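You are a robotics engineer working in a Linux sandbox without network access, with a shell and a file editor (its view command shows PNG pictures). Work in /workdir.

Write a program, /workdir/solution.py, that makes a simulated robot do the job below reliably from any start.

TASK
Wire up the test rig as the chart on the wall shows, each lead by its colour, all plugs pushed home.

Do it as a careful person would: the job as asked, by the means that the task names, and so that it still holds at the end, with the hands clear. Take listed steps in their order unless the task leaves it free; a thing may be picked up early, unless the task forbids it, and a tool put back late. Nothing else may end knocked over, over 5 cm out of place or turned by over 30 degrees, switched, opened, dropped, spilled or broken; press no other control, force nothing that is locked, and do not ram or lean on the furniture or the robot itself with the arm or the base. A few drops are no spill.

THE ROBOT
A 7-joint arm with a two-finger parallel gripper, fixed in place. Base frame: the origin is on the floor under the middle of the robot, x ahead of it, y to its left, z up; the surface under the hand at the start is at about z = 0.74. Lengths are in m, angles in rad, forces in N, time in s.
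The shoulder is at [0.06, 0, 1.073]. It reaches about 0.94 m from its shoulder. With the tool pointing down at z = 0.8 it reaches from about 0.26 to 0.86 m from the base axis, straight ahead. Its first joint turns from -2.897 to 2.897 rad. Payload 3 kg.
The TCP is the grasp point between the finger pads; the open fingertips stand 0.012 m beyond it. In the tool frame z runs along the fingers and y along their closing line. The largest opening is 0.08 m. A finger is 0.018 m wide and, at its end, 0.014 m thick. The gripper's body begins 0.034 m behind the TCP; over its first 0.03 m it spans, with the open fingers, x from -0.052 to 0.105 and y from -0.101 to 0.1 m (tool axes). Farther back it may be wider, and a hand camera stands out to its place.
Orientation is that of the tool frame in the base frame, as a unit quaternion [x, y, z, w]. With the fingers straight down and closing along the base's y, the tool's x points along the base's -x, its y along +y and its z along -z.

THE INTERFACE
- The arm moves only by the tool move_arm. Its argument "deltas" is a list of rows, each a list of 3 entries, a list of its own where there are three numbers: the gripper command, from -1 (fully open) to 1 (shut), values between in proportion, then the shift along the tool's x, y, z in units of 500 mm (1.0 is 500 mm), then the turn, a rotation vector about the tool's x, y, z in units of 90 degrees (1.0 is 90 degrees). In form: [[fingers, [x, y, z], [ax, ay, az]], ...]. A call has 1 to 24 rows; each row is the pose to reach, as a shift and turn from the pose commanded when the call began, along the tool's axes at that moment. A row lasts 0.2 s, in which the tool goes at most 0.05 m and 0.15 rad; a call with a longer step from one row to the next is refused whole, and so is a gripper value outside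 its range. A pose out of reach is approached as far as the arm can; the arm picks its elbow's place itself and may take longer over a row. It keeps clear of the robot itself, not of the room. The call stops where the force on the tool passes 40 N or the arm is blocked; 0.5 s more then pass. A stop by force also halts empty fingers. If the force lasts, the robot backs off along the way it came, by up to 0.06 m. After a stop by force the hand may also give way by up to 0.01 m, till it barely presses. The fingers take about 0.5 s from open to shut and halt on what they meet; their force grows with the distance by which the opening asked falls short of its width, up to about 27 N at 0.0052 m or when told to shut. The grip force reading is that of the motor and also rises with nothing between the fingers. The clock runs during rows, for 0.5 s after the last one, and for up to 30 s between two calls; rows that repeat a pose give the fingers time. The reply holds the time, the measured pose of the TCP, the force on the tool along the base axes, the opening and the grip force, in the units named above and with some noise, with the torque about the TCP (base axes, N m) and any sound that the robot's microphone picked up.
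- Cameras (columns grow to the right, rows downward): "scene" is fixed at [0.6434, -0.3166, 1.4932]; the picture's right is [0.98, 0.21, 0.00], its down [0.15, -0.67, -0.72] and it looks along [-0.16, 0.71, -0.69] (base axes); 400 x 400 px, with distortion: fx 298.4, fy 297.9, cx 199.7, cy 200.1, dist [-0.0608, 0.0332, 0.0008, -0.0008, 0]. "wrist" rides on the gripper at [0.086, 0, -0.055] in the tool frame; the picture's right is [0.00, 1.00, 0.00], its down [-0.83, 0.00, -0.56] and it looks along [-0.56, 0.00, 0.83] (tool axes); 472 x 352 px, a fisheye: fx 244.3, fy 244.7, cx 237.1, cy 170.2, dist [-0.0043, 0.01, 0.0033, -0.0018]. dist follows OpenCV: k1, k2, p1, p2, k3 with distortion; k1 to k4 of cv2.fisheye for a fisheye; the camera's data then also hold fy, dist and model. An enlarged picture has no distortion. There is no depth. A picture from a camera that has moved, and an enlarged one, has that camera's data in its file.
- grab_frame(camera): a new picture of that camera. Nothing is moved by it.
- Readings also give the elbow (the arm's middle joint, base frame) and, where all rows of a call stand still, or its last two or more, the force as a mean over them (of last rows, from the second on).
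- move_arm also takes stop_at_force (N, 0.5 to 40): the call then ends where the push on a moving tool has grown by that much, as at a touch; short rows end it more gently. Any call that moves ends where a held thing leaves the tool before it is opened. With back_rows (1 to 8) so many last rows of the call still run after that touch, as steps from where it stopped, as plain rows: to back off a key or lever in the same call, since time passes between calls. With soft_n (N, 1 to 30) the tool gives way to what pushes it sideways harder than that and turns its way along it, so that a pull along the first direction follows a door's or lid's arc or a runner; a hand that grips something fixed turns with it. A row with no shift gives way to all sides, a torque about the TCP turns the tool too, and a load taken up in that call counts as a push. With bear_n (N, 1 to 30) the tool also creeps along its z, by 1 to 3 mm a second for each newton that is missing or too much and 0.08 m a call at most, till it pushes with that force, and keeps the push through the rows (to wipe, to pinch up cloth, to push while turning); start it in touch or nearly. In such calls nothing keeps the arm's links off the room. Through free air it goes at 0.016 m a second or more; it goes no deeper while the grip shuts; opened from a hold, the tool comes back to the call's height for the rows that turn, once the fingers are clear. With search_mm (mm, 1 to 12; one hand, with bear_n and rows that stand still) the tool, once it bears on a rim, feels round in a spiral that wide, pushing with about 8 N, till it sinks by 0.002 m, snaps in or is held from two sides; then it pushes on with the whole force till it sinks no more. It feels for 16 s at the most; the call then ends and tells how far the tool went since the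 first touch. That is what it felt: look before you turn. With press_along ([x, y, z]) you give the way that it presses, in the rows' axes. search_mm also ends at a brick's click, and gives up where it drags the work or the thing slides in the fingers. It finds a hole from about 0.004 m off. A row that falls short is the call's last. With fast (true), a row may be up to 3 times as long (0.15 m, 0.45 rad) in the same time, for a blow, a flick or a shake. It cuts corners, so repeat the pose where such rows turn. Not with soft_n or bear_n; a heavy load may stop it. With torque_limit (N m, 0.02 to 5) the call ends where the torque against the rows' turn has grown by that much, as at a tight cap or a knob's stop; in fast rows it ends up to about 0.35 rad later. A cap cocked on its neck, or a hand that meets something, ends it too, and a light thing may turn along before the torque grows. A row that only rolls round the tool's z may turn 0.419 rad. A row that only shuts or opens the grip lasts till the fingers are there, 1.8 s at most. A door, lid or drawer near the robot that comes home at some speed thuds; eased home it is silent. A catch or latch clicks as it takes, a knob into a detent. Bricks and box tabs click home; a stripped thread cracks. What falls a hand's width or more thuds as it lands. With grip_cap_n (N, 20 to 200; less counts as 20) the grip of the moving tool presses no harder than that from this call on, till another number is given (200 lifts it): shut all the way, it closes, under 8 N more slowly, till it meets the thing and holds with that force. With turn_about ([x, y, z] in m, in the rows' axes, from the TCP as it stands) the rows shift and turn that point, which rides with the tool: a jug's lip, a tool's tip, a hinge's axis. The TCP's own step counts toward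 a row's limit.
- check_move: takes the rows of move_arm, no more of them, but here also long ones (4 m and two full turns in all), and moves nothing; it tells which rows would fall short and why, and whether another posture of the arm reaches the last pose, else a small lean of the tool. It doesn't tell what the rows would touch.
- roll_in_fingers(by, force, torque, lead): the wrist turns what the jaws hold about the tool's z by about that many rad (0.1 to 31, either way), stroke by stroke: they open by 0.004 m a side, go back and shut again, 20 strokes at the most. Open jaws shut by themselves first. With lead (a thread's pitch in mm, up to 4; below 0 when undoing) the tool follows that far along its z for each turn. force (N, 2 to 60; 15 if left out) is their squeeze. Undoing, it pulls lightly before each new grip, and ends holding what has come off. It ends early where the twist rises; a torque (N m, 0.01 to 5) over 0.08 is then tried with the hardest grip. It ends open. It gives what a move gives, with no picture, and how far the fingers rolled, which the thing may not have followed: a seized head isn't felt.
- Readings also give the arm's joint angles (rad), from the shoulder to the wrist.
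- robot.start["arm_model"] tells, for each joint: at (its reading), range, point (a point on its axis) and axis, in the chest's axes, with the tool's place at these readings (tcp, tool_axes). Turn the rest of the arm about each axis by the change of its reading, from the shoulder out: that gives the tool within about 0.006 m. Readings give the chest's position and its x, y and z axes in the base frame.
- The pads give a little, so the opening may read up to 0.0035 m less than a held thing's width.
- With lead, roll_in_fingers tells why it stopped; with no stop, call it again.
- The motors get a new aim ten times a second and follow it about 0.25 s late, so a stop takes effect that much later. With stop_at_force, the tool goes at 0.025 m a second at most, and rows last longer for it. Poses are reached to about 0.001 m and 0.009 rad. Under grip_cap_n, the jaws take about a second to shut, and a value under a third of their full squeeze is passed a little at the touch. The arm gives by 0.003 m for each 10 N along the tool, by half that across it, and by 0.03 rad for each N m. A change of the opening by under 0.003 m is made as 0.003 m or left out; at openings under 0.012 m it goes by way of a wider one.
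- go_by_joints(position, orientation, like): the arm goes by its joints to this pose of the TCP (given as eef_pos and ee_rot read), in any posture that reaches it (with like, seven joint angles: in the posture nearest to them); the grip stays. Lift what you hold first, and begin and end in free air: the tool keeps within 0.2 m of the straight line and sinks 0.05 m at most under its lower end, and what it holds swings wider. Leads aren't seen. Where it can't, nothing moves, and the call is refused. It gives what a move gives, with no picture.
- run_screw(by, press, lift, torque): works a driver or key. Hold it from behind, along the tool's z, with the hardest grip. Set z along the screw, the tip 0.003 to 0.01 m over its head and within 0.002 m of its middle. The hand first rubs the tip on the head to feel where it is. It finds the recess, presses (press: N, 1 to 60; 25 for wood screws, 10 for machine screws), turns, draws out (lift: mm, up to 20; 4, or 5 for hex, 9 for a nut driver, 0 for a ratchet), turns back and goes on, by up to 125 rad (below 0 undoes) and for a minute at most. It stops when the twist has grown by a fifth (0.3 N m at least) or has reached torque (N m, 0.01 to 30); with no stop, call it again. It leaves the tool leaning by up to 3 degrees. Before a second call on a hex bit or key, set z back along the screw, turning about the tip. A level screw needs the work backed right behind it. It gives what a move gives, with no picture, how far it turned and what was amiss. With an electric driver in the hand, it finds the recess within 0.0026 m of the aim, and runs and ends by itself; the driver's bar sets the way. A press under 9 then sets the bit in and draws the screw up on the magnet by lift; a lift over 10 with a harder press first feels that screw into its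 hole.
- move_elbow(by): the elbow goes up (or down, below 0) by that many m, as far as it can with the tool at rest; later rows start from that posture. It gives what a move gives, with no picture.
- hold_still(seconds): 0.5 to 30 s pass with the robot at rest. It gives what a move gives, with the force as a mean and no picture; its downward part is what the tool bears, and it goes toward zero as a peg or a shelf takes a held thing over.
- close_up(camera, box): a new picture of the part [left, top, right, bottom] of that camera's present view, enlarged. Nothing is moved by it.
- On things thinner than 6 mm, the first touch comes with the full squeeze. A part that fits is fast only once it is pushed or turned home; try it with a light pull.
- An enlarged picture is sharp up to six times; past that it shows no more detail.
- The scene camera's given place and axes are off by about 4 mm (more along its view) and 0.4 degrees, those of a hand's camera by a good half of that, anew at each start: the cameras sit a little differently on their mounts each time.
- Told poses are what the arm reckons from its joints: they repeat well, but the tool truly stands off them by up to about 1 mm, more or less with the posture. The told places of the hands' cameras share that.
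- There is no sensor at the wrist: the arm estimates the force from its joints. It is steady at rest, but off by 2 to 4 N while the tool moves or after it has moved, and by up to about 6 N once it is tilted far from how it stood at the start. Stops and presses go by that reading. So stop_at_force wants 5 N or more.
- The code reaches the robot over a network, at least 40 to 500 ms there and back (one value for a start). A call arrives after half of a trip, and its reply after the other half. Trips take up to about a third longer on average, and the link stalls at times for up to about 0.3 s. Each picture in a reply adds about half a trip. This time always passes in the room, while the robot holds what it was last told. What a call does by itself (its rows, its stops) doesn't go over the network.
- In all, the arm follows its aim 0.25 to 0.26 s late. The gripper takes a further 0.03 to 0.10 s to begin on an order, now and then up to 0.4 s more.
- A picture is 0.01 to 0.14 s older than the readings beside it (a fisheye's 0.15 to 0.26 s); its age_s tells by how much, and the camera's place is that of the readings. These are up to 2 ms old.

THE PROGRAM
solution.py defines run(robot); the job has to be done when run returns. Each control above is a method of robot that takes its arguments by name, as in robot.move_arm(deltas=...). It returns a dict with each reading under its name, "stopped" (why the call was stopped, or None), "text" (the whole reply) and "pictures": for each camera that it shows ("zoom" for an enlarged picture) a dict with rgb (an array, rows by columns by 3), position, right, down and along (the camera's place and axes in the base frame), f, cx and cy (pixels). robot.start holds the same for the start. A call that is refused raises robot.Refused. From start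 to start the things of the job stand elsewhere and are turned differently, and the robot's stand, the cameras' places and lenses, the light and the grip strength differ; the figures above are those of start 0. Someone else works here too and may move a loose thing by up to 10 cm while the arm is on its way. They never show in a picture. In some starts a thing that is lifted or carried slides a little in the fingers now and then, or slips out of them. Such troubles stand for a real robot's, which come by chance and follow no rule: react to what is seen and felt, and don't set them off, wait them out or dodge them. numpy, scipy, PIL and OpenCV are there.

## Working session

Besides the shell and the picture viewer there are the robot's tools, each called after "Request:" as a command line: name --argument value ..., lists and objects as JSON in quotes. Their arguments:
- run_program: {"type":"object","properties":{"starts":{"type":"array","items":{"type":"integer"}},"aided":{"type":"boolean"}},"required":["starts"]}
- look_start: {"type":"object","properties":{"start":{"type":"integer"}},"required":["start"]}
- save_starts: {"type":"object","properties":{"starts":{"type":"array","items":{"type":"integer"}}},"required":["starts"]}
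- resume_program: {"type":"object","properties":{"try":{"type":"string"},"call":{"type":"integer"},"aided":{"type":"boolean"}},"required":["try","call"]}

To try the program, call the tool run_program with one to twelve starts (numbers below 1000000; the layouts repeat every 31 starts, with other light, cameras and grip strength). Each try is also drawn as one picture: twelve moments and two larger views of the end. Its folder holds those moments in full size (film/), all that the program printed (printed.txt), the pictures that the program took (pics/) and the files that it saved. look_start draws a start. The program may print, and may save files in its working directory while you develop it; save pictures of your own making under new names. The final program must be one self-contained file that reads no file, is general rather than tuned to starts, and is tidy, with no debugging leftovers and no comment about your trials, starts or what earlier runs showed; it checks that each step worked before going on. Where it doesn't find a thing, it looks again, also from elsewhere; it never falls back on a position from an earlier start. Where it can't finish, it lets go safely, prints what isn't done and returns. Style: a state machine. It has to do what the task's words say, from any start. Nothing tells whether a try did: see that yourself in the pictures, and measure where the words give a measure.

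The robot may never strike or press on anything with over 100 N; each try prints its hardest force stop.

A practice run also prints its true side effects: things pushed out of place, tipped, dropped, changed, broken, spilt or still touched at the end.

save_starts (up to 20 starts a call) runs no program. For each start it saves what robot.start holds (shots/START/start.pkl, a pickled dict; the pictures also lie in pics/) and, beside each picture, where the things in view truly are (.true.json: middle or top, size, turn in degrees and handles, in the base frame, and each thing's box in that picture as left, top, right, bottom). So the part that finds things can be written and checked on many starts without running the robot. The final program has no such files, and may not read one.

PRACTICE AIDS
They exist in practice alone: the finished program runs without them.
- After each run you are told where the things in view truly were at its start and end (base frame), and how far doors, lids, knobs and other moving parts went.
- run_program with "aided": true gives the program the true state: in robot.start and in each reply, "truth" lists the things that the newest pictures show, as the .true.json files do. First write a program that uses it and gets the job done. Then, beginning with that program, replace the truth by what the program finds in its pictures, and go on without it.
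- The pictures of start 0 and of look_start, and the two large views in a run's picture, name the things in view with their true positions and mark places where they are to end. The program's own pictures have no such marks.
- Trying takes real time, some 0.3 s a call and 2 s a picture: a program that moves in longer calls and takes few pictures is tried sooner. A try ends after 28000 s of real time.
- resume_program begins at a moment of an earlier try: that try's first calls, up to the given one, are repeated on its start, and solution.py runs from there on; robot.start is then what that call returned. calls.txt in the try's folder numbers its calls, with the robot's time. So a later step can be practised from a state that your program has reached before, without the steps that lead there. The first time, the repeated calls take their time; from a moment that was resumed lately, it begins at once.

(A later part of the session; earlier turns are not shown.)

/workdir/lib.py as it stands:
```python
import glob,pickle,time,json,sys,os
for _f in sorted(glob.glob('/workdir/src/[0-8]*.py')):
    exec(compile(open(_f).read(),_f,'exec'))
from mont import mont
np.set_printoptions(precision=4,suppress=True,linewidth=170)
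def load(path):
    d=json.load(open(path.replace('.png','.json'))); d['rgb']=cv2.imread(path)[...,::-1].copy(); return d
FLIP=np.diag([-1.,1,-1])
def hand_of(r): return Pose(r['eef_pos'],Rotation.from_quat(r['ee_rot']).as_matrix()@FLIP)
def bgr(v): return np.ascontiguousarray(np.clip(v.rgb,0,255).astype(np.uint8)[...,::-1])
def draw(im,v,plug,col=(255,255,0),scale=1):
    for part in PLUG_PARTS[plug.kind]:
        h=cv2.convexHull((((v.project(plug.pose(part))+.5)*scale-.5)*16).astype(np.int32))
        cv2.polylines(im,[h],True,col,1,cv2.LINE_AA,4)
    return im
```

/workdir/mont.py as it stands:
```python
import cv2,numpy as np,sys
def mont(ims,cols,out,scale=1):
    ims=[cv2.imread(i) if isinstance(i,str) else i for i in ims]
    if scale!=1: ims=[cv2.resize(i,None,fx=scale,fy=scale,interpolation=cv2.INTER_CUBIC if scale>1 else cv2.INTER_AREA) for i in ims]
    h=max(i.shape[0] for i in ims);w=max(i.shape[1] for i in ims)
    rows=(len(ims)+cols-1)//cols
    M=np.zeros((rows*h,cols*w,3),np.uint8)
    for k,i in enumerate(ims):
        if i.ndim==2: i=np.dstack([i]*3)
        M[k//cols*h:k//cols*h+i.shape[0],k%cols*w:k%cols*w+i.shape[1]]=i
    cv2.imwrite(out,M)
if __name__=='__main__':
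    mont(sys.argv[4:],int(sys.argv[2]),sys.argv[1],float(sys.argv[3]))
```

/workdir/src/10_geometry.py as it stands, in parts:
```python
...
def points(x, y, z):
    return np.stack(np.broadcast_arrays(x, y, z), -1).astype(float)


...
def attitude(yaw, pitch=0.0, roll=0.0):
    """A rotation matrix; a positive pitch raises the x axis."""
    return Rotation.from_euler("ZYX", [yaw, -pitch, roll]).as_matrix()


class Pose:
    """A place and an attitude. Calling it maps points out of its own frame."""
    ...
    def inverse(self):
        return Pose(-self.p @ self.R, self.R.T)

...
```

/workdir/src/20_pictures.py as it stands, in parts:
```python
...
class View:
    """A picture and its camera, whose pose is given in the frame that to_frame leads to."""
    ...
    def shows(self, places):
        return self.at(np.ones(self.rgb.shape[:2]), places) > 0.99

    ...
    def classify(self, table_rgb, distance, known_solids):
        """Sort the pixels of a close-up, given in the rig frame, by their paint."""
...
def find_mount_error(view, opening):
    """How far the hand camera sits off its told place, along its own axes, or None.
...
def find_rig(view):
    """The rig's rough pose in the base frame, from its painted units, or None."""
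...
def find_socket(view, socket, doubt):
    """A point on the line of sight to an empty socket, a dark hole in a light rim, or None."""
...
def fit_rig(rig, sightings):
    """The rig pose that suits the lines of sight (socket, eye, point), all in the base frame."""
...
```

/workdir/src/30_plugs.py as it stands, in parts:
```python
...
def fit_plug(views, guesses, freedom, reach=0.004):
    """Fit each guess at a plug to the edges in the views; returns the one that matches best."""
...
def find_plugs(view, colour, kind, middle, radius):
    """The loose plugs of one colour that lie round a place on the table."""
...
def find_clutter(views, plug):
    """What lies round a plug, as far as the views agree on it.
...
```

```bash
cd /workdir && cat > t6.py <<'EOF'
from lib import *
for s in (0,14,45):
    x,obs,res,log=pickle.load(open(f'runs/006_start{s}/log.pkl','rb'))
    st={'pictures':{c:load(f'runs/006_start{s}/pics/000_{c}.png') for c in ('scene','wrist')}}
    rig=find_rig(View(st['pictures']['scene']))
    w=View(st['pictures']['wrist']); w.pose=Pose((-.086,0,.055),hand_of(log[0][1]).R.T@View(log[0][2]).pose.R)
    e=find_mount_error(w,0.08)
    v0=View(log[0][2],hand_of(log[0][1]).inverse())
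    e=e+v0.pose.R.T@(w.pose.p-v0.pose.p)
    print(s,x,e,[ (l[0],rig.inverse()(l[2]['position']),l[2]['f']) for l in log])
    for doubt in (0.016,0.003):
        si=[];t=time.time()
        for tag,r,p in log:
            v=View(p,rig.inverse(),e)
            for k,so in enumerate(SOCKETS):
                if v.shows(points(0,so.y+np.array([-.02,.02]),SOCKET_HEIGHT)).all():
                    q=find_socket(v,so,doubt)
                    if doubt<0.01: print(k,None if q is None else (q-(0,so.y,SOCKET_HEIGHT))*1000,end=';')
                    if q is not None: si.append((so,rig(v.pose.p),rig(q)))
        rig=fit_rig(rig,si); print('\n',len(si),rig.p,np.degrees(rig.yaw),time.time()-t)
EOF
python3 t6.py
```

```text
0 [ 0.591   0.4271  0.7635  0.7841 -0.0014 -0.0042 -0.0049  0.003  -0.0044  0.0007] [-0.0032 -0.0048 -0.0037] [('', array([-0.156 ,  0.1   ,  0.1439]), 1131.3), ('', array([-0.1501,  0.0425,  0.1454]), 1195.1), ('', array([-0.147 , -0.1576,  0.1451]), 722.3), ('', array([-0.1373, -0.2992,  0.1454]), 1128.4), ('', array([-0.0979,  0.1336,  0.1389]), 996.9), ('', array([-0.1221,  0.0379,  0.1393]), 958.2), ('', array([-0.251 ,  0.0345,  0.1455]), 1279.4), ('', array([-0.1371,  0.0377,  0.1682]), 942.9), ('', array([-0.1057,  0.0376,  0.0985]), 712.5), ('', array([-0.0928, -0.0611,  0.1394]), 999.1), ('', array([-0.1537,  0.2102,  0.1447]), 1131.3), ('', array([-0.1559,  0.2938,  0.1442]), 1760.8)]

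 13 [0.5918 0.4266 0.7402] 44.89506346285964 2.210575819015503
4 [0.   0.3  0.15];8 [ 0.   -0.45 -0.15];9 [ 0.  -0.3  0. ];10 [ 0.   -0.15  0.  ];12 [0.   0.   0.45];13 [0.  0.  0.3];5 [ 0.   -0.15 -1.2 ];6 [ 0.   -0.3  -1.05];6 [ 0.   -0.15 -0.45];5 [ 0.    0.15 -0.3 ];6 [ 0.    0.15 -0.3 ];5 [ 0.    0.3  -1.05];6 [ 0.    0.15 -1.05];5 [ 0.   -0.75 -0.3 ];6 [ 0.  -0.6 -0.3];5 [ 0.   -0.45  0.6 ];6 [ 0.   -0.15  0.45];1 [0.   0.45 0.75];2 [0.   0.75 0.75];0 [0.  0.9 0. ];
 20 [0.5917 0.4265 0.7402] 44.94215723129117 0.31589674949645996
14 [ 0.7693 -0.1657  0.7619  0.0016 -0.0002 -0.0016  0.0038 -0.0013  0.0002 -0.002 ] [-0.0001 -0.0003  0.004 ] [('', array([-0.1551,  0.1191,  0.1442]), 1128.4), ('', array([-0.1654,  0.0504,  0.1454]), 1195.1), ('', array([-0.1642, -0.1466,  0.1444]), 722.3), ('', array([-0.1534, -0.2915,  0.1448]), 1138.5), ('', array([-0.1016,  0.151 ,  0.1386]), 989.1), ('', array([-0.1303,  0.048 ,  0.1385]), 969.7), ('', array([-0.259 ,  0.0459,  0.1448]), 1277.6), ('', array([-0.1441,  0.0475,  0.1665]), 945.9), ('', array([-0.113 ,  0.0487,  0.097 ]), 713.1), ('', array([-0.1005, -0.0492,  0.1371]), 1001.4), ('', array([-0.1583,  0.2214,  0.1436]), 1128.4), ('', array([-0.16  ,  0.3055,  0.1434]), 1760.8)]

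 20 [ 0.7695 -0.1656  0.7402] 0.10795003712081179 3.37123966217041
4 [0.   0.15 0.15];8 [ 0.  -0.3  0.6];9 [0.   0.   0.45];10 [0.  0.3 0.3];13 [ 0.   -0.15 -0.15];5 [ 0.   -0.45  0.  ];6 [ 0.   -0.45  0.  ];6 [ 0.    0.   -0.75];5 [ 0.  -0.3 -0.9];6 [ 0.   -0.15 -1.05];5 [0.  0.  0.6];6 [0.   0.   0.45];5 [0.   0.15 0.  ];6 [ 0.    0.3  -0.15];5 [ 0.   -0.15  0.  ];6 [ 0.    0.15 -0.3 ];1 [0. 0. 0.];2 [ 0.    0.15 -0.15];0 [0.   0.   0.45];
 19 [ 0.7695 -0.1656  0.7402] 0.11642523271671595 0.33049988746643066
45 [ 0.7688 -0.1649  0.7629  0.0009 -0.0021 -0.0021  0.006   0.0002  0.0028 -0.0009] [-0.0025 -0.002   0.007 ] [('', array([-0.1539,  0.1029,  0.145 ]), 1140.0), ('', array([-0.1551,  0.043 ,  0.144 ]), 1201.6), ('', array([-0.1566, -0.1524,  0.1447]), 722.3), ('', array([-0.158 , -0.2989,  0.1449]), 1142.9), ('', array([-0.1095,  0.1356,  0.1393]), 991.3), ('', array([-0.1381,  0.0349,  0.1395]), 968.6), ('', array([-0.265 ,  0.0323,  0.145 ]), 1285.0), ('', array([-0.1511,  0.0338,  0.1656]), 938.0), ('', array([-0.1197,  0.0364,  0.0974]), 706.8), ('', array([-0.1071, -0.062 ,  0.1392]), 1010.4), ('', array([-0.1689,  0.2074,  0.1454]), 1129.9), ('', array([-0.1715,  0.2913,  0.1444]), 1760.8)]

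 14 [ 0.7692 -0.1657  0.7397] 0.004052873245053715 2.282372236251831
4 [0.  0.  0.6];9 [0.  0.  0.3];10 [0.  0.3 0.3];13 [0.   0.15 0.15];5 [ 0.   -1.05 -1.2 ];6 [ 0.  -1.2 -1.2];6 [ 0.   -0.3  -0.45];5 [ 0.   -0.3  -0.45];6 [ 0.   -0.3  -0.45];5 [ 0.   -0.15 -0.9 ];6 [ 0.  -0.3 -0.9];6 [0.   0.75 0.15];5 [0.  0.  0.3];6 [0.   0.15 0.15];1 [ 0.   -0.6   0.15];2 [ 0.   -0.45  0.15];0 [ 0.   -0.45  0.15];
 17 [ 0.769  -0.1658  0.7397] 0.01135870714574467 0.2834475040435791
```

```bash
cd /workdir && cat > t7.py <<'EOF'
from lib import *
x,log=pickle.load(open('runs/008_start0/log.pkl','rb'))
rig=Pose((0.5917,0.4265,0.7402),attitude(np.radians(44.95))); e=[-0.0032,-0.0048,-0.0039]
views=[View(l[2],rig.inverse(),e) for l in log]
w=View(load(sorted(glob.glob('runs/008_start0/pics/*wrist.png'))[1]),rig.inverse(),e)
table=np.median(w.at(w.rgb,points(np.linspace(-.3,-.03,30)[:,None],np.linspace(-.3,.3,40),0)),(0,1)); print(table)
kinds=dict(purple=ROUND,green=ROUND,red=WIDE,orange=WIDE,yellow=WIDE,white=SMALL,blue=SMALL)
ims=[]
for v,y in zip(views,(0.32,0,-0.32)):
    t=time.time()
    c=np.array([-0.15,y,0]); v.classify(table,norm(c-v.pose.p),[])
    im=cv2.resize(bgr(v),None,fx=2,fy=2,interpolation=cv2.INTER_CUBIC)
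    for col,k in kinds.items():
        for p in find_plugs(v,col,k,c,0.2):
            print(y,col,rig(p.pose.p),np.degrees([p.pose.yaw+rig.yaw,p.pose.pitch,p.pose.roll]),round(p.match,2)); draw(im,v,p,scale=2)
    print(time.time()-t); ims.append(im)
mont(ims,3,'v/a.png',0.7)
for t in json.load(open('shots/0/pics/000_wrist.true.json'))['things'] if isinstance(json.load(open('shots/0/pics/000_wrist.true.json')),dict) else json.load(open('shots/0/pics/000_wrist.true.json')):
    if 'plug' in t['name']: print(t)
EOF
python3 t7.py
```

```text
[109.6562 109.0049 109.2227]
0.32 purple [0.3681 0.6101 0.7457] [17.3784  0.0456 -0.0013] 0.78
0.32 purple [0.382  0.5598 0.7457] [16.784   0.0256  0.0041] 0.77
0.32 green [0.2701 0.6194 0.7457] [38.5009  0.1095  0.0002] 0.83
0.32 green [0.3013 0.5776 0.7457] [37.9406  0.0758 -0.0014] 0.77
0.32 orange [0.402  0.4449 0.7474] [36.7603 -2.6026 -0.127 ] 0.58
0.4041311740875244
0 red [0.5231 0.395  0.7457] [30.2365  0.159  -0.0665] 0.88
0 red [0.4968 0.44   0.7457] [30.2255  0.1633 -0.0322] 0.86
0 orange [0.4021 0.4453 0.7457] [35.3062 -0.08   -0.0273] 0.8
0 orange [0.431  0.4018 0.7477] [36.7092 -3.6423 -2.0631] 0.73
0 yellow [0.6171 0.3543 0.7495] [ 10.2633   7.2099 -12.0347] 0.91
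0 yellow [0.6289 0.3039 0.7457] [11.487   0.1747  0.0671] 0.71
0.4307074546813965
-0.32 white [0.6475 0.104  0.7452] [16.4239  0.0835 -0.0059] 0.83
-0.32 white [0.6631 0.0559 0.7452] [17.5832  0.0863  0.0109] 0.83
-0.32 blue [0.7704 0.1941 0.7452] [32.3441  0.0977  0.0016] 0.74
-0.32 blue [0.7418 0.2373 0.7452] [31.9356  0.0508  0.0058] 0.72
0.40227794647216797
{'name': 'green plug', 'centre': [0.272, 0.622, 0.745], 'size': [0.011, 0.011, 0.034], 'yaw': -53.0, 'tilt': 90, 'foot_top_z': [0.74, 0.751], 'box': [390, 87, 403, 110]}
{'name': 'green plug', 'centre': [0.303, 0.58, 0.746], 'size': [0.011, 0.011, 0.034], 'yaw': -53.0, 'tilt': 90, 'foot_top_z': [0.74, 0.751], 'box': [366, 103, 379, 126]}
{'name': 'purple plug', 'centre': [0.37, 0.611, 0.745], 'size': [0.011, 0.011, 0.034], 'yaw': -74.0, 'tilt': 90, 'foot_top_z': [0.74, 0.751], 'box': [374, 140, 382, 162]}
{'name': 'purple plug', 'centre': [0.385, 0.561, 0.745], 'size': [0.011, 0.011, 0.034], 'yaw': -74.0, 'tilt': 90, 'foot_top_z': [0.74, 0.751], 'box': [348, 147, 355, 169]}
{'name': 'orange plug', 'centre': [0.404, 0.447, 0.745], 'size': [0.018, 0.011, 0.032], 'yaw': -56.0, 'tilt': 90, 'foot_top_z': [0.74, 0.751], 'box': [278, 157, 296, 179]}
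{'name': 'orange plug', 'centre': [0.433, 0.404, 0.745], 'size': [0.018, 0.011, 0.032], 'yaw': -56.0, 'tilt': 90, 'foot_top_z': [0.74, 0.751], 'box': [251, 174, 268, 192]}
{'name': 'red plug', 'centre': [0.499, 0.442, 0.745], 'size': [0.018, 0.011, 0.032], 'yaw': -60.0, 'tilt': 90, 'foot_top_z': [0.74, 0.751], 'box': [270, 203, 285, 219]}
{'name': 'red plug', 'centre': [0.525, 0.397, 0.745], 'size': [0.018, 0.011, 0.032], 'yaw': -60.0, 'tilt': 90, 'foot_top_z': [0.74, 0.751], 'box': [246, 214, 261, 229]}
{'name': 'yellow plug', 'centre': [0.621, 0.356, 0.745], 'size': [0.018, 0.011, 0.032], 'yaw': -79.0, 'tilt': 90, 'foot_top_z': [0.74, 0.751], 'box': [227, 244, 237, 257]}
{'name': 'yellow plug', 'centre': [0.631, 0.305, 0.745], 'size': [0.018, 0.011, 0.032], 'yaw': -79.0, 'tilt': 90, 'foot_top_z': [0.74, 0.751], 'box': [205, 248, 215, 259]}
```

View /workdir/v/a.png

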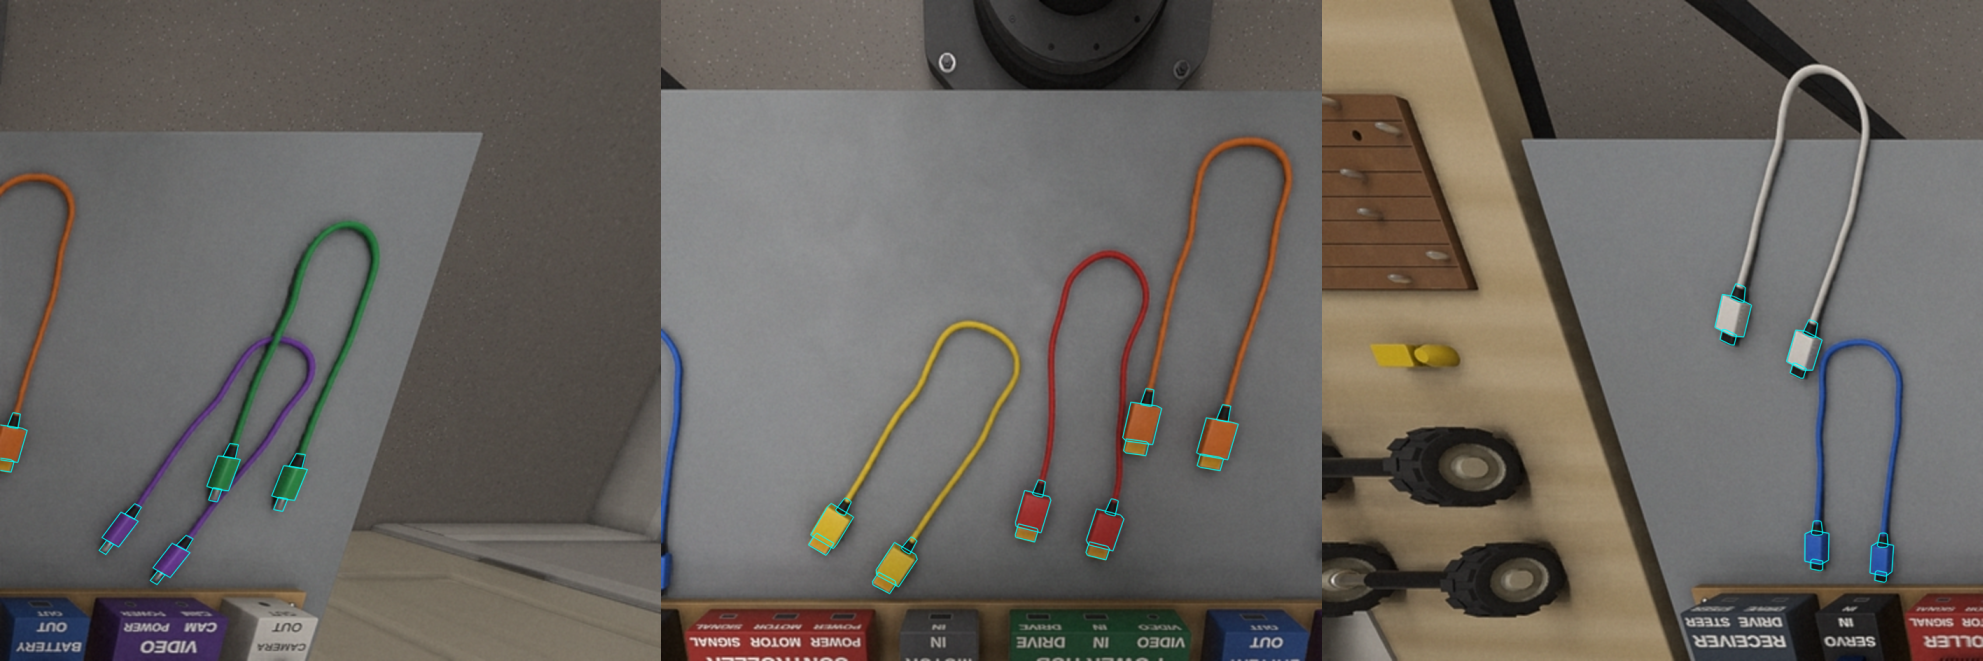

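```bash
cd /workdir && cat > t8.py <<'EOF'
exec(open('t7.py').read().split('ims=[]')[0])
ims=[]
for name,c in [('purple',[0.385,0.561,0.745]),('red',[0.525,0.397,0.745]),('blue',[0.773,0.197,0.745]),('white',[0.666,0.058,0.745])]:
    c=rig.inverse()(c); vs=[v for v,l in zip(views,log) if l[0]==name]; t=time.time()
    for v in vs: v.classify(table,norm(c-v.pose.p),[])
    t1=time.time()
    ps=find_plugs(vs[0],name,kinds[name],c,0.03); t2=time.time()
    p=fit_plug(vs,ps[:1],ANYHOW); t3=time.time()
    for q in ps+[p]: print(name,rig(q.pose.p),np.degrees([q.pose.yaw+rig.yaw,q.pose.pitch,q.pose.roll]),round(q.match,2))
    low,high,thick=find_clutter(vs,p); print(t1-t,t2-t1,t3-t2,time.time()-t3)
    m=np.zeros((97,97,3),np.uint8)
    for k,cells in enumerate((low,high,thick)):
        ij=np.round(cells*1000+48).astype(int); m[ij[:,0],ij[:,1],k]=255
    ims+=[draw(bgr(v),v,p) for v in (vs+vs)[:3]]+[(vs[0].things*255).astype(np.uint8),cv2.resize(m,(472,472),interpolation=0)]
mont(ims,5,'v/a.png',0.75)
EOF
python3 t8.py
```

```text
[109.6562 109.0049 109.2227]
purple [0.3812 0.5591 0.7457] [15.7726  0.0324  0.0031] 0.9
purple [0.3809 0.5608 0.7453] [17.356  -1.2411  5.9274] 0.59
0.3001902103424072 0.0195004940032959 0.031055450439453125 0.03067946434020996
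red [0.5218 0.3948 0.7457] [29.8798  0.054   0.0062] 0.95
red [0.5229 0.3955 0.7452] [30.1464 -0.4665  0.4721] 0.8
0.2756509780883789 0.02447795867919922 0.04274463653564453 0.03168153762817383
blue [0.7691 0.1945 0.7452] [32.4327  0.0829 -0.0205] 0.95
blue [0.7693 0.1943 0.7452] [32.9318  0.2371  1.2309] 0.94
0.18180584907531738 0.022667407989501953 0.030677318572998047 0.023532390594482422
white [0.6629 0.0549 0.7452] [17.9743  0.1061 -0.004 ] 0.95
white [0.6628 0.0552 0.7454] [17.4997 -0.1417  2.0012] 0.82
0.28435349464416504 0.02380847930908203 0.04653644561767578 0.03285050392150879
```

View /workdir/v/a.png

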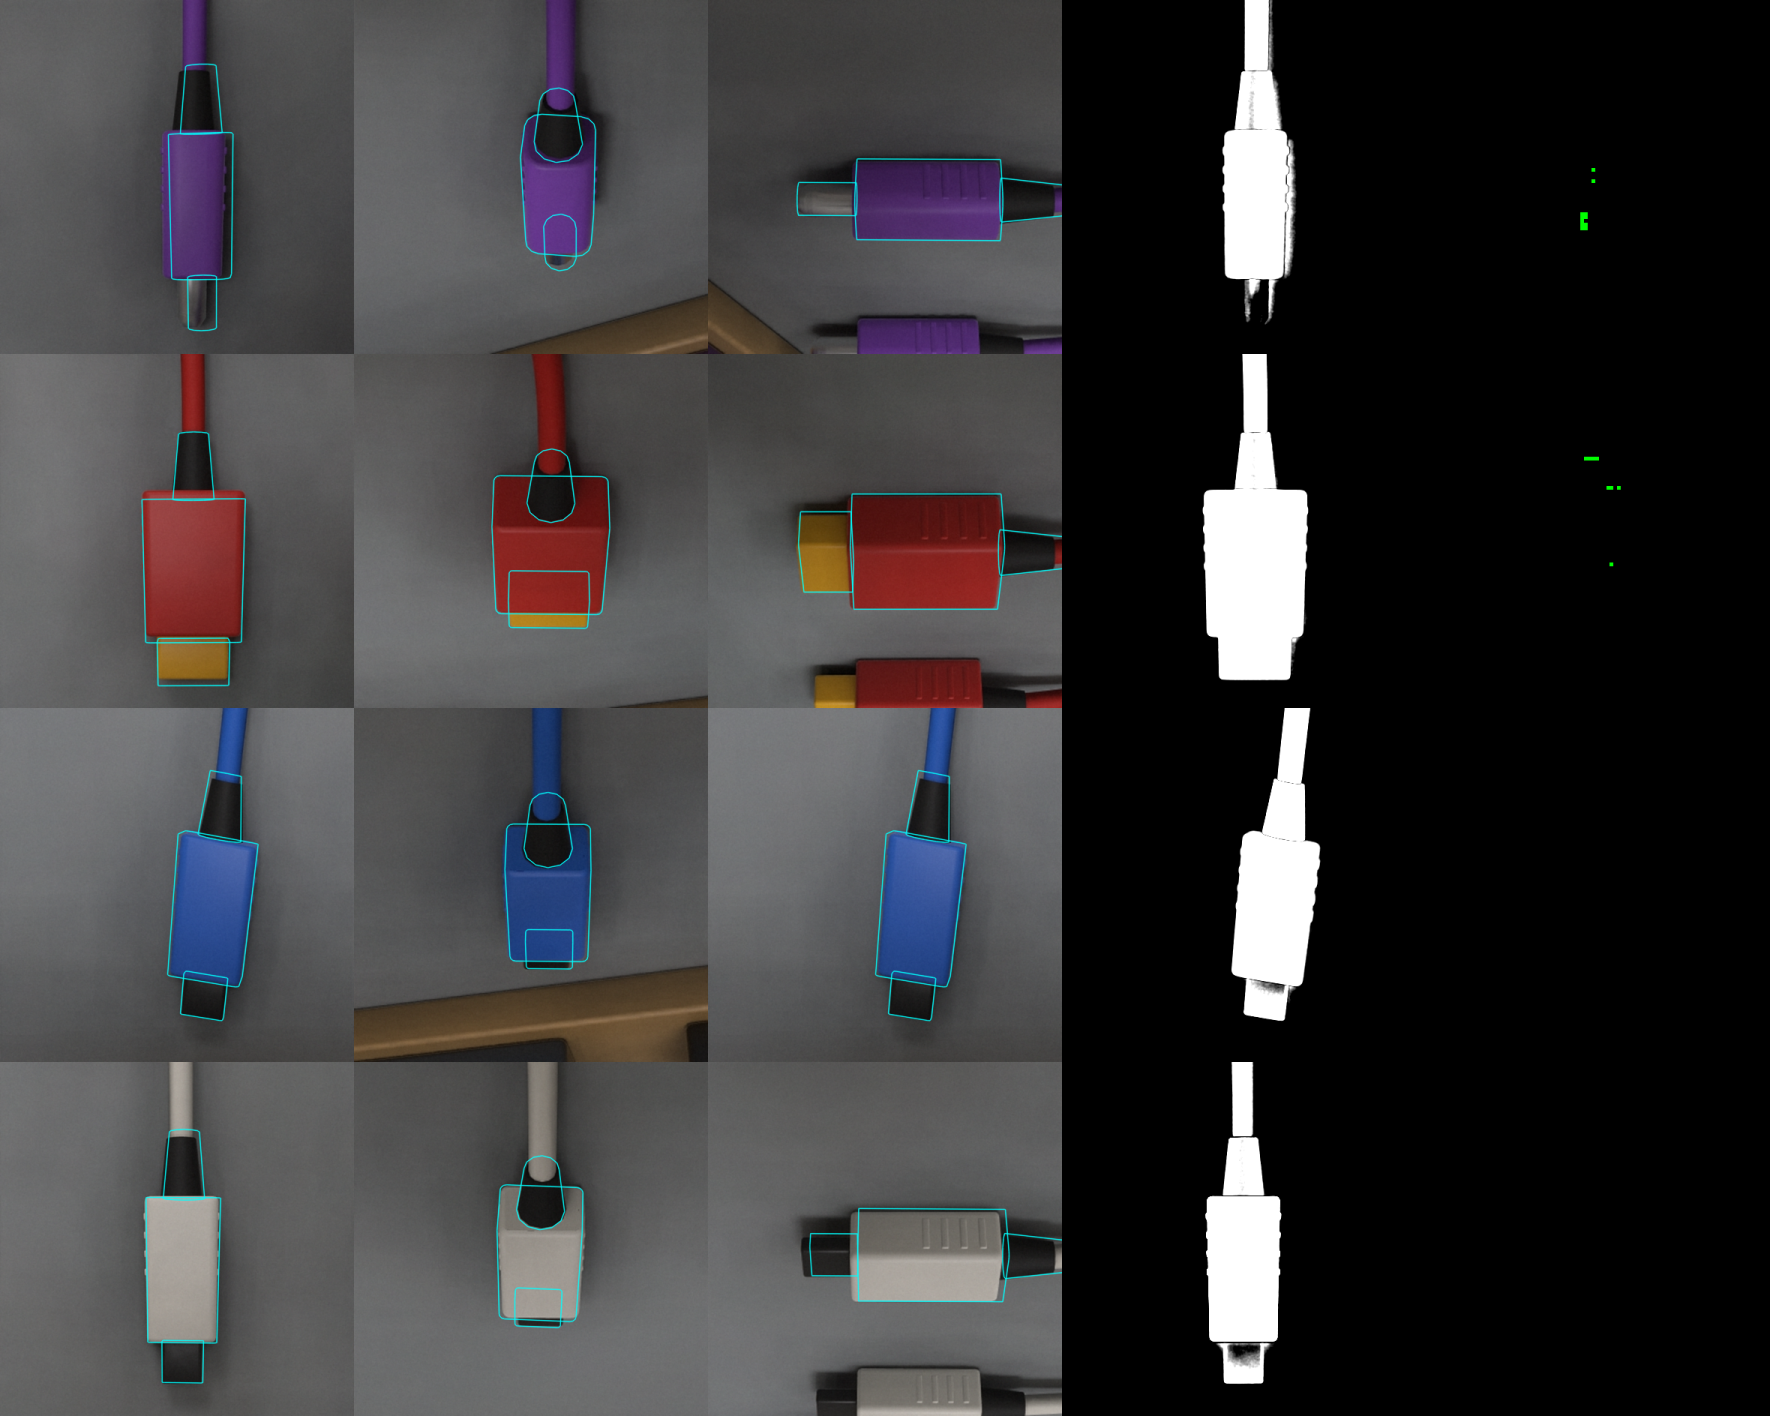

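```bash
cd /workdir && cat runs/007_start0/printed.txt | cut -c1-150; cat exp/e4.py | head -50
```

```text
{'name': 'red plug', 'centre': [0.499, 0.442, 0.745], 'size': [0.018, 0.011, 0.032], 'yaw': -60.0, 'tilt': 90, 'foot_top_z': [0.74, 0.751]}
grip 0.0172 26.7 [-0.8, 0.7, 1.7] [-0.3 -0.7 -0.4]
hole [0.   0.39 0.4 ] 0.062722385
  [-1.68  0.32 -0.01] [0. 0. 0.] None []
  [-0.69 -0.24  0.29] [-0.49 -0.35  0.2 ] None []
  [0.16 0.18 0.19] [-2.12  0.71  0.3 ] None []
  [0.22 0.14 0.15] [-4.74  1.48  1.1 ] None []
  [0.55 0.06 0.09] [-7.78  0.99  2.5 ] None []
  [ 1.32 -0.75 -0.02] [-9.83 -0.64  3.4 ] None []
  [ 1.46 -0.89 -0.02] [-11.46  -1.13   3.8 ] None []
  [ 2.16 -1.03  0.33] [-14.    -1.98   3.7 ] None []
  [ 3.22 -1.    0.03] [-14.42  -1.41   3.8 ] None []
  [ 4.13 -0.94  0.12] [-16.83  -2.83   3.8 ] None []
  [ 4.11 -0.94  0.07] [-20.51  -3.11   5.2 ] None []
  [ 4.17 -1.    0.03] [-22.91  -2.55   5.9 ] None []
  [ 7.95 -1.07 -0.07] [-15.7   -2.97   2.6 ] None ['heard: snap']
  [ 8.   -1.11 -0.13] [-20.86  -3.89   4.7 ] None []
  [ 8.   -1.05 -0.13] [-23.48  -3.25   5.6 ] None []
  [ 8.27 -1.1  -0.38] [-26.87  -4.67   6.3 ] None []
[(array([-7.85,  0.27,  0.  ]), -45.0, 90), (array([ -65.83, -155.3 ,  -18.  ]), -87.0, 90)]
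{'name': 'red plug', 'centre': [0.526, 0.399, 0.745], 'size': [0.018, 0.011, 0.032], 'yaw': -87.0, 'tilt': 90, 'foot_top_z': [0.74, 0.751]}
grip 0.0172 27.0 [-1.5, 0.9, 1.7] [-0.41 -0.49  0.2 ]
hole [0.   0.23 0.44] 0.09576661
  [-2.2  -0.02 -0.07] [0. 0. 0.] None []
  [-1.02  0.05 -0.33] [-0.28 -0.42 -0.8 ] None []
  [-0.53 -0.27 -0.23] [-2.12 -0.57  0.9 ] None []
  [ 0.11 -0.1  -0.33] [-3.11 -1.7   1.6 ] None []
  [ 0.25 -0.24 -0.33] [-5.3  -1.77  2.2 ] None []
  [ 0.81 -0.68 -0.35] [-8.49 -2.26  3.3 ] None []
  [ 1.23 -0.94 -0.27] [-10.18  -1.41   3.7 ] None []
  [ 2.   -0.74 -0.19] [-11.6  -1.7   4.3] None []
  [ 2.54 -0.75 -0.25] [-13.93  -1.63   5.3 ] None []
  [ 4.17 -0.82 -0.15] [-13.01  -1.41   4.5 ] None []
  [ 6.03 -0.95 -0.29] [-9.83 -1.06  3.9 ] None ['heard: snap']
  [ 6.29 -0.96 -0.35] [-13.86  -0.99   5.7 ] None []
  [ 7.21 -0.89 -0.25] [-16.33  -2.33   5.7 ] None []
  [ 7.28 -0.96 -0.25] [-18.24  -2.26   6.  ] None []
  [ 7.26 -0.91 -0.29] [-20.86  -1.48   6.9 ] None []
  [ 7.55 -1.05 -0.49] [-24.32  -1.98   7.7 ] None []
  [ 7.92 -1.05 -1.13] [-29.06  -2.9    7.8 ] None []
[(array([ -8.56, 109.72,   0.  ]), -45.0, 90), (array([-7.85,  0.12,  0.  ]), -45.0, 90)]
{'name': 'yellow plug', 'centre': [0.621, 0.356, 0.745], 'size': [0.018, 0.011, 0.032], 'yaw': -79.0, 'tilt': 90, 'foot_top_z': [0.74, 0.751]}
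grip 0.0172 26.7 [-1.0, 1.3, 0.9] [-0.31  0.44 -0.8 ]
hole [-0.    0.76 -0.7 ] 0.1074683
  [-1.65 -0.12  0.47] [0. 0. 0.] None []
  [-1.09 -0.5   0.37] [ 1.27  1.98 -0.9 ] None []
  [-0.23 -0.56  0.19] [-1.34  1.34  2.6 ] None []
  [-0.3  -0.63  0.19] [-3.61  1.48  2.8 ] None []
  [ 0.32 -1.12  0.25] [-6.08  0.85  3.6 ] None []
  [ 0.66 -1.33  0.21] [-8.13  1.34  3.8 ] None []
  [ 2.01 -1.58  0.11] [-9.48  1.27  3.7 ] None []
  [ 2.85 -1.58  0.21] [-9.4   2.47  4.9 ] None []
  [ 2.84 -1.58  0.17] [-11.67   2.62   5.6 ] None []
  [ 4.25 -1.58  0.07] [-10.89   1.56   4.5 ] None []
  [ 6.25 -1.58  0.31] [-10.68   0.64   4.  ] None ['heard: snap']
  [ 6.4  -1.59  0.35] [-16.4    0.42   4.6 ] None []
  [ 6.4  -1.59  0.35] [-16.83   0.57   5.1 ] None []
  [ 6.58 -1.59  0.35] [-21.14  -0.07   5.4 ] None []
  [ 6.65 -1.52  0.25] [-24.32   0.99   5.9 ] None []
  [ 7.01 -1.66 -0.41] [-30.19   0.78   6.6 ] None []
[(array([-8.56, -0.61,  0.  ]), -45.0, 91), (array([-58.05, -78.39, -18.  ]), -69.0, 90)]
{'name': 'purple plug', 'centre': [0.37, 0.611, 0.745], 'size': [0.011, 0.011, 0.034], 'yaw': -74.0, 'tilt': 90, 'foot_top_z': [0.74, 0.751]}
grip 0.0101 27.0 [-0.6, 1.4, 1.4] [ 0.03  0.43 -0.2 ]
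hole [0.   0.59 0.5 ] 0.28864238
  [-2.29  0.41 -0.35] [0. 0. 0.] None []
  [-1.23 -0.51 -0.35] [-0.49  0.78  0.5 ] None []
  [-0.11 -1.11 -0.59] [-1.13 -1.84 -0.1 ] None []
  [ 0.99 -1.28 -0.67] [-2.19 -3.04 -0.4 ] None []
  [ 1.84 -0.99 -0.67] [-4.17 -3.18  2.3 ] None []
  [ 2.12 -0.99 -0.57] [-4.31 -3.61  0.4 ] None []
  [ 2.49 -1.07 -0.73] [-6.43 -4.17  2.1 ] None []
  [ 3.68 -0.99 -0.77] [-8.49 -3.39  2.3 ] None []
  [ 4.39 -1.01 -0.67] [-12.16  -4.38   3.  ] None []
  [ 4.44 -1.08 -0.61] [-13.22  -4.17   3.2 ] None []
  [ 5.   -1.09 -0.63] [-17.75  -5.59   5.4 ] None []
  [ 5.05 -1.03 -0.69] [-19.3   -6.01   5.8 ] None []
  [ 8.47 -1.13 -0.81] [-13.86  -4.1    6.4 ] None ['heard: snap']
  [ 8.94 -1.08 -0.89] [-17.47  -6.01   5.7 ] None []
  [ 8.94 -1.08 -0.89] [-18.46  -6.15   5.7 ] None []
  [ 8.98 -1.11 -0.9 ] [-22.84  -7.57   7.2 ] None []
  [ 8.98 -1.11 -0.9 ] [-25.1   -7.28   7.8 ] None []
  [ 9.1  -1.12 -0.96] [-29.49  -8.7    9.1 ] None []
[(array([-7.14, -0.7 ,  0.  ]), -45.0, 92), (array([ -52.4 , -113.83,  -18.  ]), -76.0, 90)]
Traceback (most recent call last):
  File "solution.py", line 162, in run
    T=truth(name); t=min(T,key=lambda t:np.linalg.norm(np.array(t['centre'][:2])-near[:2])); print(t); L=t['size'][2]
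                     ~~~^^^^^^^^^^^^^^^^^^^^^^^^^^^^^^^^^^^^^^^^^^^^^^^^^^^^^^^^^^^^^^^^^^^
ValueError: min() iterable argument is empty
def run(robot):
    j=Job0(robot); a=j.a; j.x=np.array([0.591,0.4271,0.7635,0.7854,-0.0014,-0.0042,-0.0049,0.003,-0.0044,0.0007]); Z=rz(j.x[3])
    np.set_printoptions(precision=2,suppress=True,linewidth=170)
    def fine(p,R,n=3):
        for i in range(n):
            a.go(p,R)
            if np.linalg.norm(a.p-p)<0.00025: break
    def truth(name): return [t for t in robot.grab_frame(camera='wrist')['truth'] if t['name']==name+' plug']
    for name,near,k,w,L in [('red',[0.499,0.442],3,.018,.032),('red',None,5,.018,.032),('yellow',[0.621,0.356],7,.018,.032),('purple',[0.37,0.611],0,.011,.034),('white',[0.666,0.058],12,.012,.03)]:
        if near is None: near=other
        a.go(np.r_[near[:2],0.82],down(j.x[3])); a.jaws(w+0.012)
        T=truth(name); t=min(T,key=lambda t:np.linalg.norm(np.array(t['centre'][:2])-near[:2])); print(t); L=t['size'][2]
        yaw=np.radians((t['yaw']+90-45+90)%180-90+45); R=down(yaw); c=np.array(t['centre']); u=rz(yaw)[:,0]; hz=t['size'][1]/2
        g=c+u*(0.010-L/2); g[2]=0.7535
        a.go(g+[0,0,0.025],R); j.zoom(c,0.03,'pre'); fine(g,R); j.zoom(c,0.025,'open'); r=a.jaws(0); print('grip',r['grip_width'],r['grasp_force'],r['ft_force'],(a.p-g)*1e3)
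        tip=R.T@(np.r_[(c+u*L/2)[:2],0.74+hz]-a.p); tip[1]=0; j.zoom(c,0.022,'shut')
        a.go(g+[0,0,0.025],R); R=down(j.x[3]); S=j.sock(k); a.go(S-R@tip+Z@[-0.03,0,0.015],R,step=0.025)
        fine(S-R@tip+Z@[-0.012,0,0],R); v=j.zoom(S-Z[:,0]*.02,0.025,'held'); h,sc=find_hole(v,S,Z,SOCK[k][1],0.004); print('hole',(h-S)@Z*1e3,sc)
        S=h.copy(); S[2]=0.763
        fine(S-R@tip+Z@[-0.002,0,0],R); f0=np.array(a.r['ft_force']); j.zoom(S-Z[:,0]*.01,0.022,'front')
        for i in range(18):
            print(' ',(a.p+a.R@tip-S)@Z*1e3,(a.r['ft_force']-f0)@Z,a.r['stopped'],[l for l in a.r['text'].split('\n') if 'sound' in l or 'heard' in l or 'click' in l])
            if ((a.r['ft_force']-f0)@Z)[0]<-26: break
            a.go(a.p+Z[:,0]*0.0012,a.R)
        j.zoom(S-Z[:,0]*.01,0.022,'in'); a.go(a.p-Z[:,0]*0.003,a.R); a.jaws(w+0.008); a.go(a.p+[0,0,0.04],a.R); j.zoom(S-Z[:,0]*.01,0.025,'after')
        T=truth(name); print([((t['centre']-S)@Z*1e3,t['yaw'],t['tilt']) for t in T]); other=max((t['centre'] for t in T),key=lambda c:np.linalg.norm(c-S))
    pickle.dump((j.x,j.log),open('log.pkl','wb'))
    print('.'*1500)
```

```bash
cd /workdir && cat > t9.py <<'EOF'
from lib import *
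def stretch(pose,sh):
    x,y,z=pose.inverse()(sh)-(0,0,WRIST_ABOVE)
    return np.hypot(z,np.hypot(x,y)-WRIST_ASIDE)
for name,rig in (('14',Pose((0.7693,-0.1657,.74))),('16',Pose((0.668,0.419,.74),attitude(np.pi/4)))):
    sh=rig.inverse()(SHOULDER); print(name,sh)
    for along in (-0.002,-0.007):
        for roll in (0,-3):
            print(along,roll,[(p,round(1000*(0.7194-stretch(Pose((-0.012+along+0.006,-0.355,0.023+0.010),attitude(0,np.radians(p),np.radians(roll))),sh)),1).item()) for p in (20,25,28,30,32,34,36)])
EOF
python3 t9.py; cat runs/006_start16/printed.txt; cat runs/008_start0/printed.txt
```

```text
14 [-0.7093  0.1657  0.333 ]
-0.002 0 [(20, -24.6), (25, -15.6), (28, -10.9), (30, -7.9), (32, -5.2), (34, -2.6), (36, -0.3)]
-0.002 -3 [(20, -19.4), (25, -10.7), (28, -6.1), (30, -3.3), (32, -0.7), (34, 1.7), (36, 3.9)]
-0.007 0 [(20, -20.8), (25, -11.9), (28, -7.1), (30, -4.2), (32, -1.4), (34, 1.1), (36, 3.4)]
-0.007 -3 [(20, -15.6), (25, -6.9), (28, -2.3), (30, 0.5), (32, 3.1), (34, 5.5), (36, 7.6)]
16 [-0.7262  0.1336  0.333 ]
-0.002 0 [(20, -18.5), (25, -9.3), (28, -4.4), (30, -1.4), (32, 1.4), (34, 4.0), (36, 6.3)]
-0.002 -3 [(20, -13.6), (25, -4.7), (28, -0.0), (30, 2.9), (32, 5.5), (34, 8.0), (36, 10.2)]
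-0.007 0 [(20, -14.5), (25, -5.4), (28, -0.5), (30, 2.5), (32, 5.3), (34, 7.8), (36, 10.2)]
-0.007 -3 [(20, -9.7), (25, -0.8), (28, 3.9), (30, 6.8), (32, 9.4), (34, 11.9), (36, 14.1)]
miss 4 0.08271724
miss 5 -0.016704114
miss 6 -0.028064184
miss 8 -0.022804974
miss 9 -0.027255392
miss 10 -0.012527648
miss 12 -0.010775685
miss 13 -0.009685577
miss 5 -0.009689388
miss 6 -0.01155634
miss 5 -0.08902797
miss 6 -0.10544127
miss 5 0.04070475
miss 6 0.0227697
miss 5 -0.089325696
miss 6 -0.11165192
miss 5 -0.019020751
miss 6 -0.019977223
miss 5 -0.015637074
miss 6 -0.040024076
miss 1 -0.0105945775
miss 2 -0.017288255
miss 0 -0.008810238
solution.py:146: RuntimeWarning: Mean of empty slice.
  print('coarse',s.q,'fit',s.x,'rms',np.sqrt((s.res**2).sum(1).mean()),'max',np.abs(s.res).max(),'min score',min(s.sc))
numpy/_core/_methods.py:144: RuntimeWarning: invalid value encountered in scalar divide
  ret = ret.dtype.type(ret / rcount)
Traceback (most recent call last):
  File "solution.py", line 148, in run
    j=Job0(robot); j.calibrate()
                   ~~~~~~~~~~~^^
  File "solution.py", line 146, in calibrate
    print('coarse',s.q,'fit',s.x,'rms',np.sqrt((s.res**2).sum(1).mean()),'max',np.abs(s.res).max(),'min score',min(s.sc))
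                                                                               ~~~~~~~~~~~~~~~~~^^
ValueError: zero-size array to reduction operation maximum which has no identity
[]
0 0.7525 [-1.8, 1.8, 1.1] [-0.33, -0.15, -0.04] stopped in row 9: the force on the tool changed by as much as was asked; the commanded pose now lies on the row's line, as far along as the tool got
20 0.7546 [-0.7, 0.4, 1.7] [0.0, 0.13, 0.13] stopped in row 7: the force on the tool changed by as much as was asked; the commanded pose now lies on the row's line, as far along as the tool got
26 0.7546 [-1.1, 0.0, 1.9] [-0.17, 0.08, 0.22] stopped in row 19: the force on the tool changed by as much as was asked; the commanded pose now lies on the row's line, as far along as the tool got
30 0.755 [-0.7, 1.6, 2.6] [-0.32, 0.11, 0.0] stopped in row 18: the force on the tool changed by as much as was asked; the commanded pose now lies on the row's line, as far along as the tool got
34 0.7551 [-0.1, 1.5, 0.9] [-0.2, 0.11, 0.07] stopped in row 18: the force on the tool changed by as much as was asked; the commanded pose now lies on the row's line, as far along as the tool got
38 0.7607 [-1.8, 2.3, 0.7] [-0.08, 0.01, 0.17] stopped in row 14: the force on the tool changed by as much as was asked; the commanded pose now lies on the row's line, as far along as the tool got
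42 0.766 [-0.3, 2.0, -0.7] [-0.08, 0.06, 0.18] stopped in row 12: the force on the tool changed by as much as was asked; the commanded pose now lies on the row's line, as far along as the tool got
```

```bash
cd /workdir && grep -n -A12 "def zoom" old/cal0.py; grep -n -A22 "def calibrate" old/cal0.py; rm v/a.png; python3 mont.py v/a.png 4 0.8 runs/007_start0/pics/{012,019,046,058,060,067,156,163}_zoom.png
```

```text
7:    def zoom(s,P,r,tag=''):
8-        a=s.a; s.fish.p=a.p+a.R@s.mp; s.fish.R=a.R@s.mR; u=s.fish.project(P); h=max(30,r/np.linalg.norm(P-s.fish.p)*244)
9-        pic=s.robot.close_up(camera='wrist',box=[int(max(0,u[0]-h)),int(max(0,u[1]-h)),int(min(472,u[0]+h)),int(min(352,u[1]+h))])['pictures']['zoom']
10-        s.log.append((tag,{k:v for k,v in a.r.items() if k!='pictures'},pic)); v=View(pic); v.p0,v.R0=v.p,v.R
11-        v.p=v.p+v.R@s.x[4:7]; v.R=v.R@Rot.from_rotvec(s.x[7:]).as_matrix(); return v
12-    def look(s,ks,yaw,pitch,dist,elev,reach):
13-        P=np.mean([s.sock(k) for k in ks],0); R=down(s.x[3]+yaw,pitch); cam=P+rz(s.x[3]+yaw)@[-np.cos(elev),0,np.sin(elev)]*dist
14-        p=cam-R@s.mp; assert p[2]>0.80,p
15-        s.a.go(p,R,hold=1); v=s.zoom(P,reach+0.01+np.linalg.norm(s.sock(ks[0])-P))
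16-        for k in ks:
17-            h,sc=find_hole(v,s.sock(k),rz(s.x[3]),SOCK[k][1],reach)
18-            if h is None or sc<0.15: print('miss',k,sc); continue
19-            d=v.R.T@(h-v.p); s.obs.append((k,v.p0,v.R0,d/np.linalg.norm(d))); s.sc.append(sc)
21:    def calibrate(s):
22-        s.sc=[]
23-        s.look([4],0,0.4,0.2,0.65,0.03); s.look([5,6],0,0.4,0.2,0.65,0.008); s.look([8,9,10],0,0.4,0.2,0.65,0.01)
24-        s.look([12,13],-0.3,0.4,0.2,0.65,0.01)
25-        for yaw,pitch,dist,elev in [(-0.8,0,.18,.7),(0,0,.17,.75),(0,0,.28,.45),(0,-.3,.2,.8),(0,.6,.13,.6),(0.8,0,.18,.7)]: s.look([5,6],yaw,pitch,dist,elev,0.008)
26-        s.look([1,2],0.3,0.4,0.2,0.65,0.01); s.look([0],0.3,0.4,0.2,0.65,0.01)
27-        np.set_printoptions(precision=4,suppress=True,linewidth=170)
28-        print('coarse',s.q,'fit',s.x,'rms',np.sqrt((s.res**2).sum(1).mean()),'max',np.abs(s.res).max(),'min score',min(s.sc))
```

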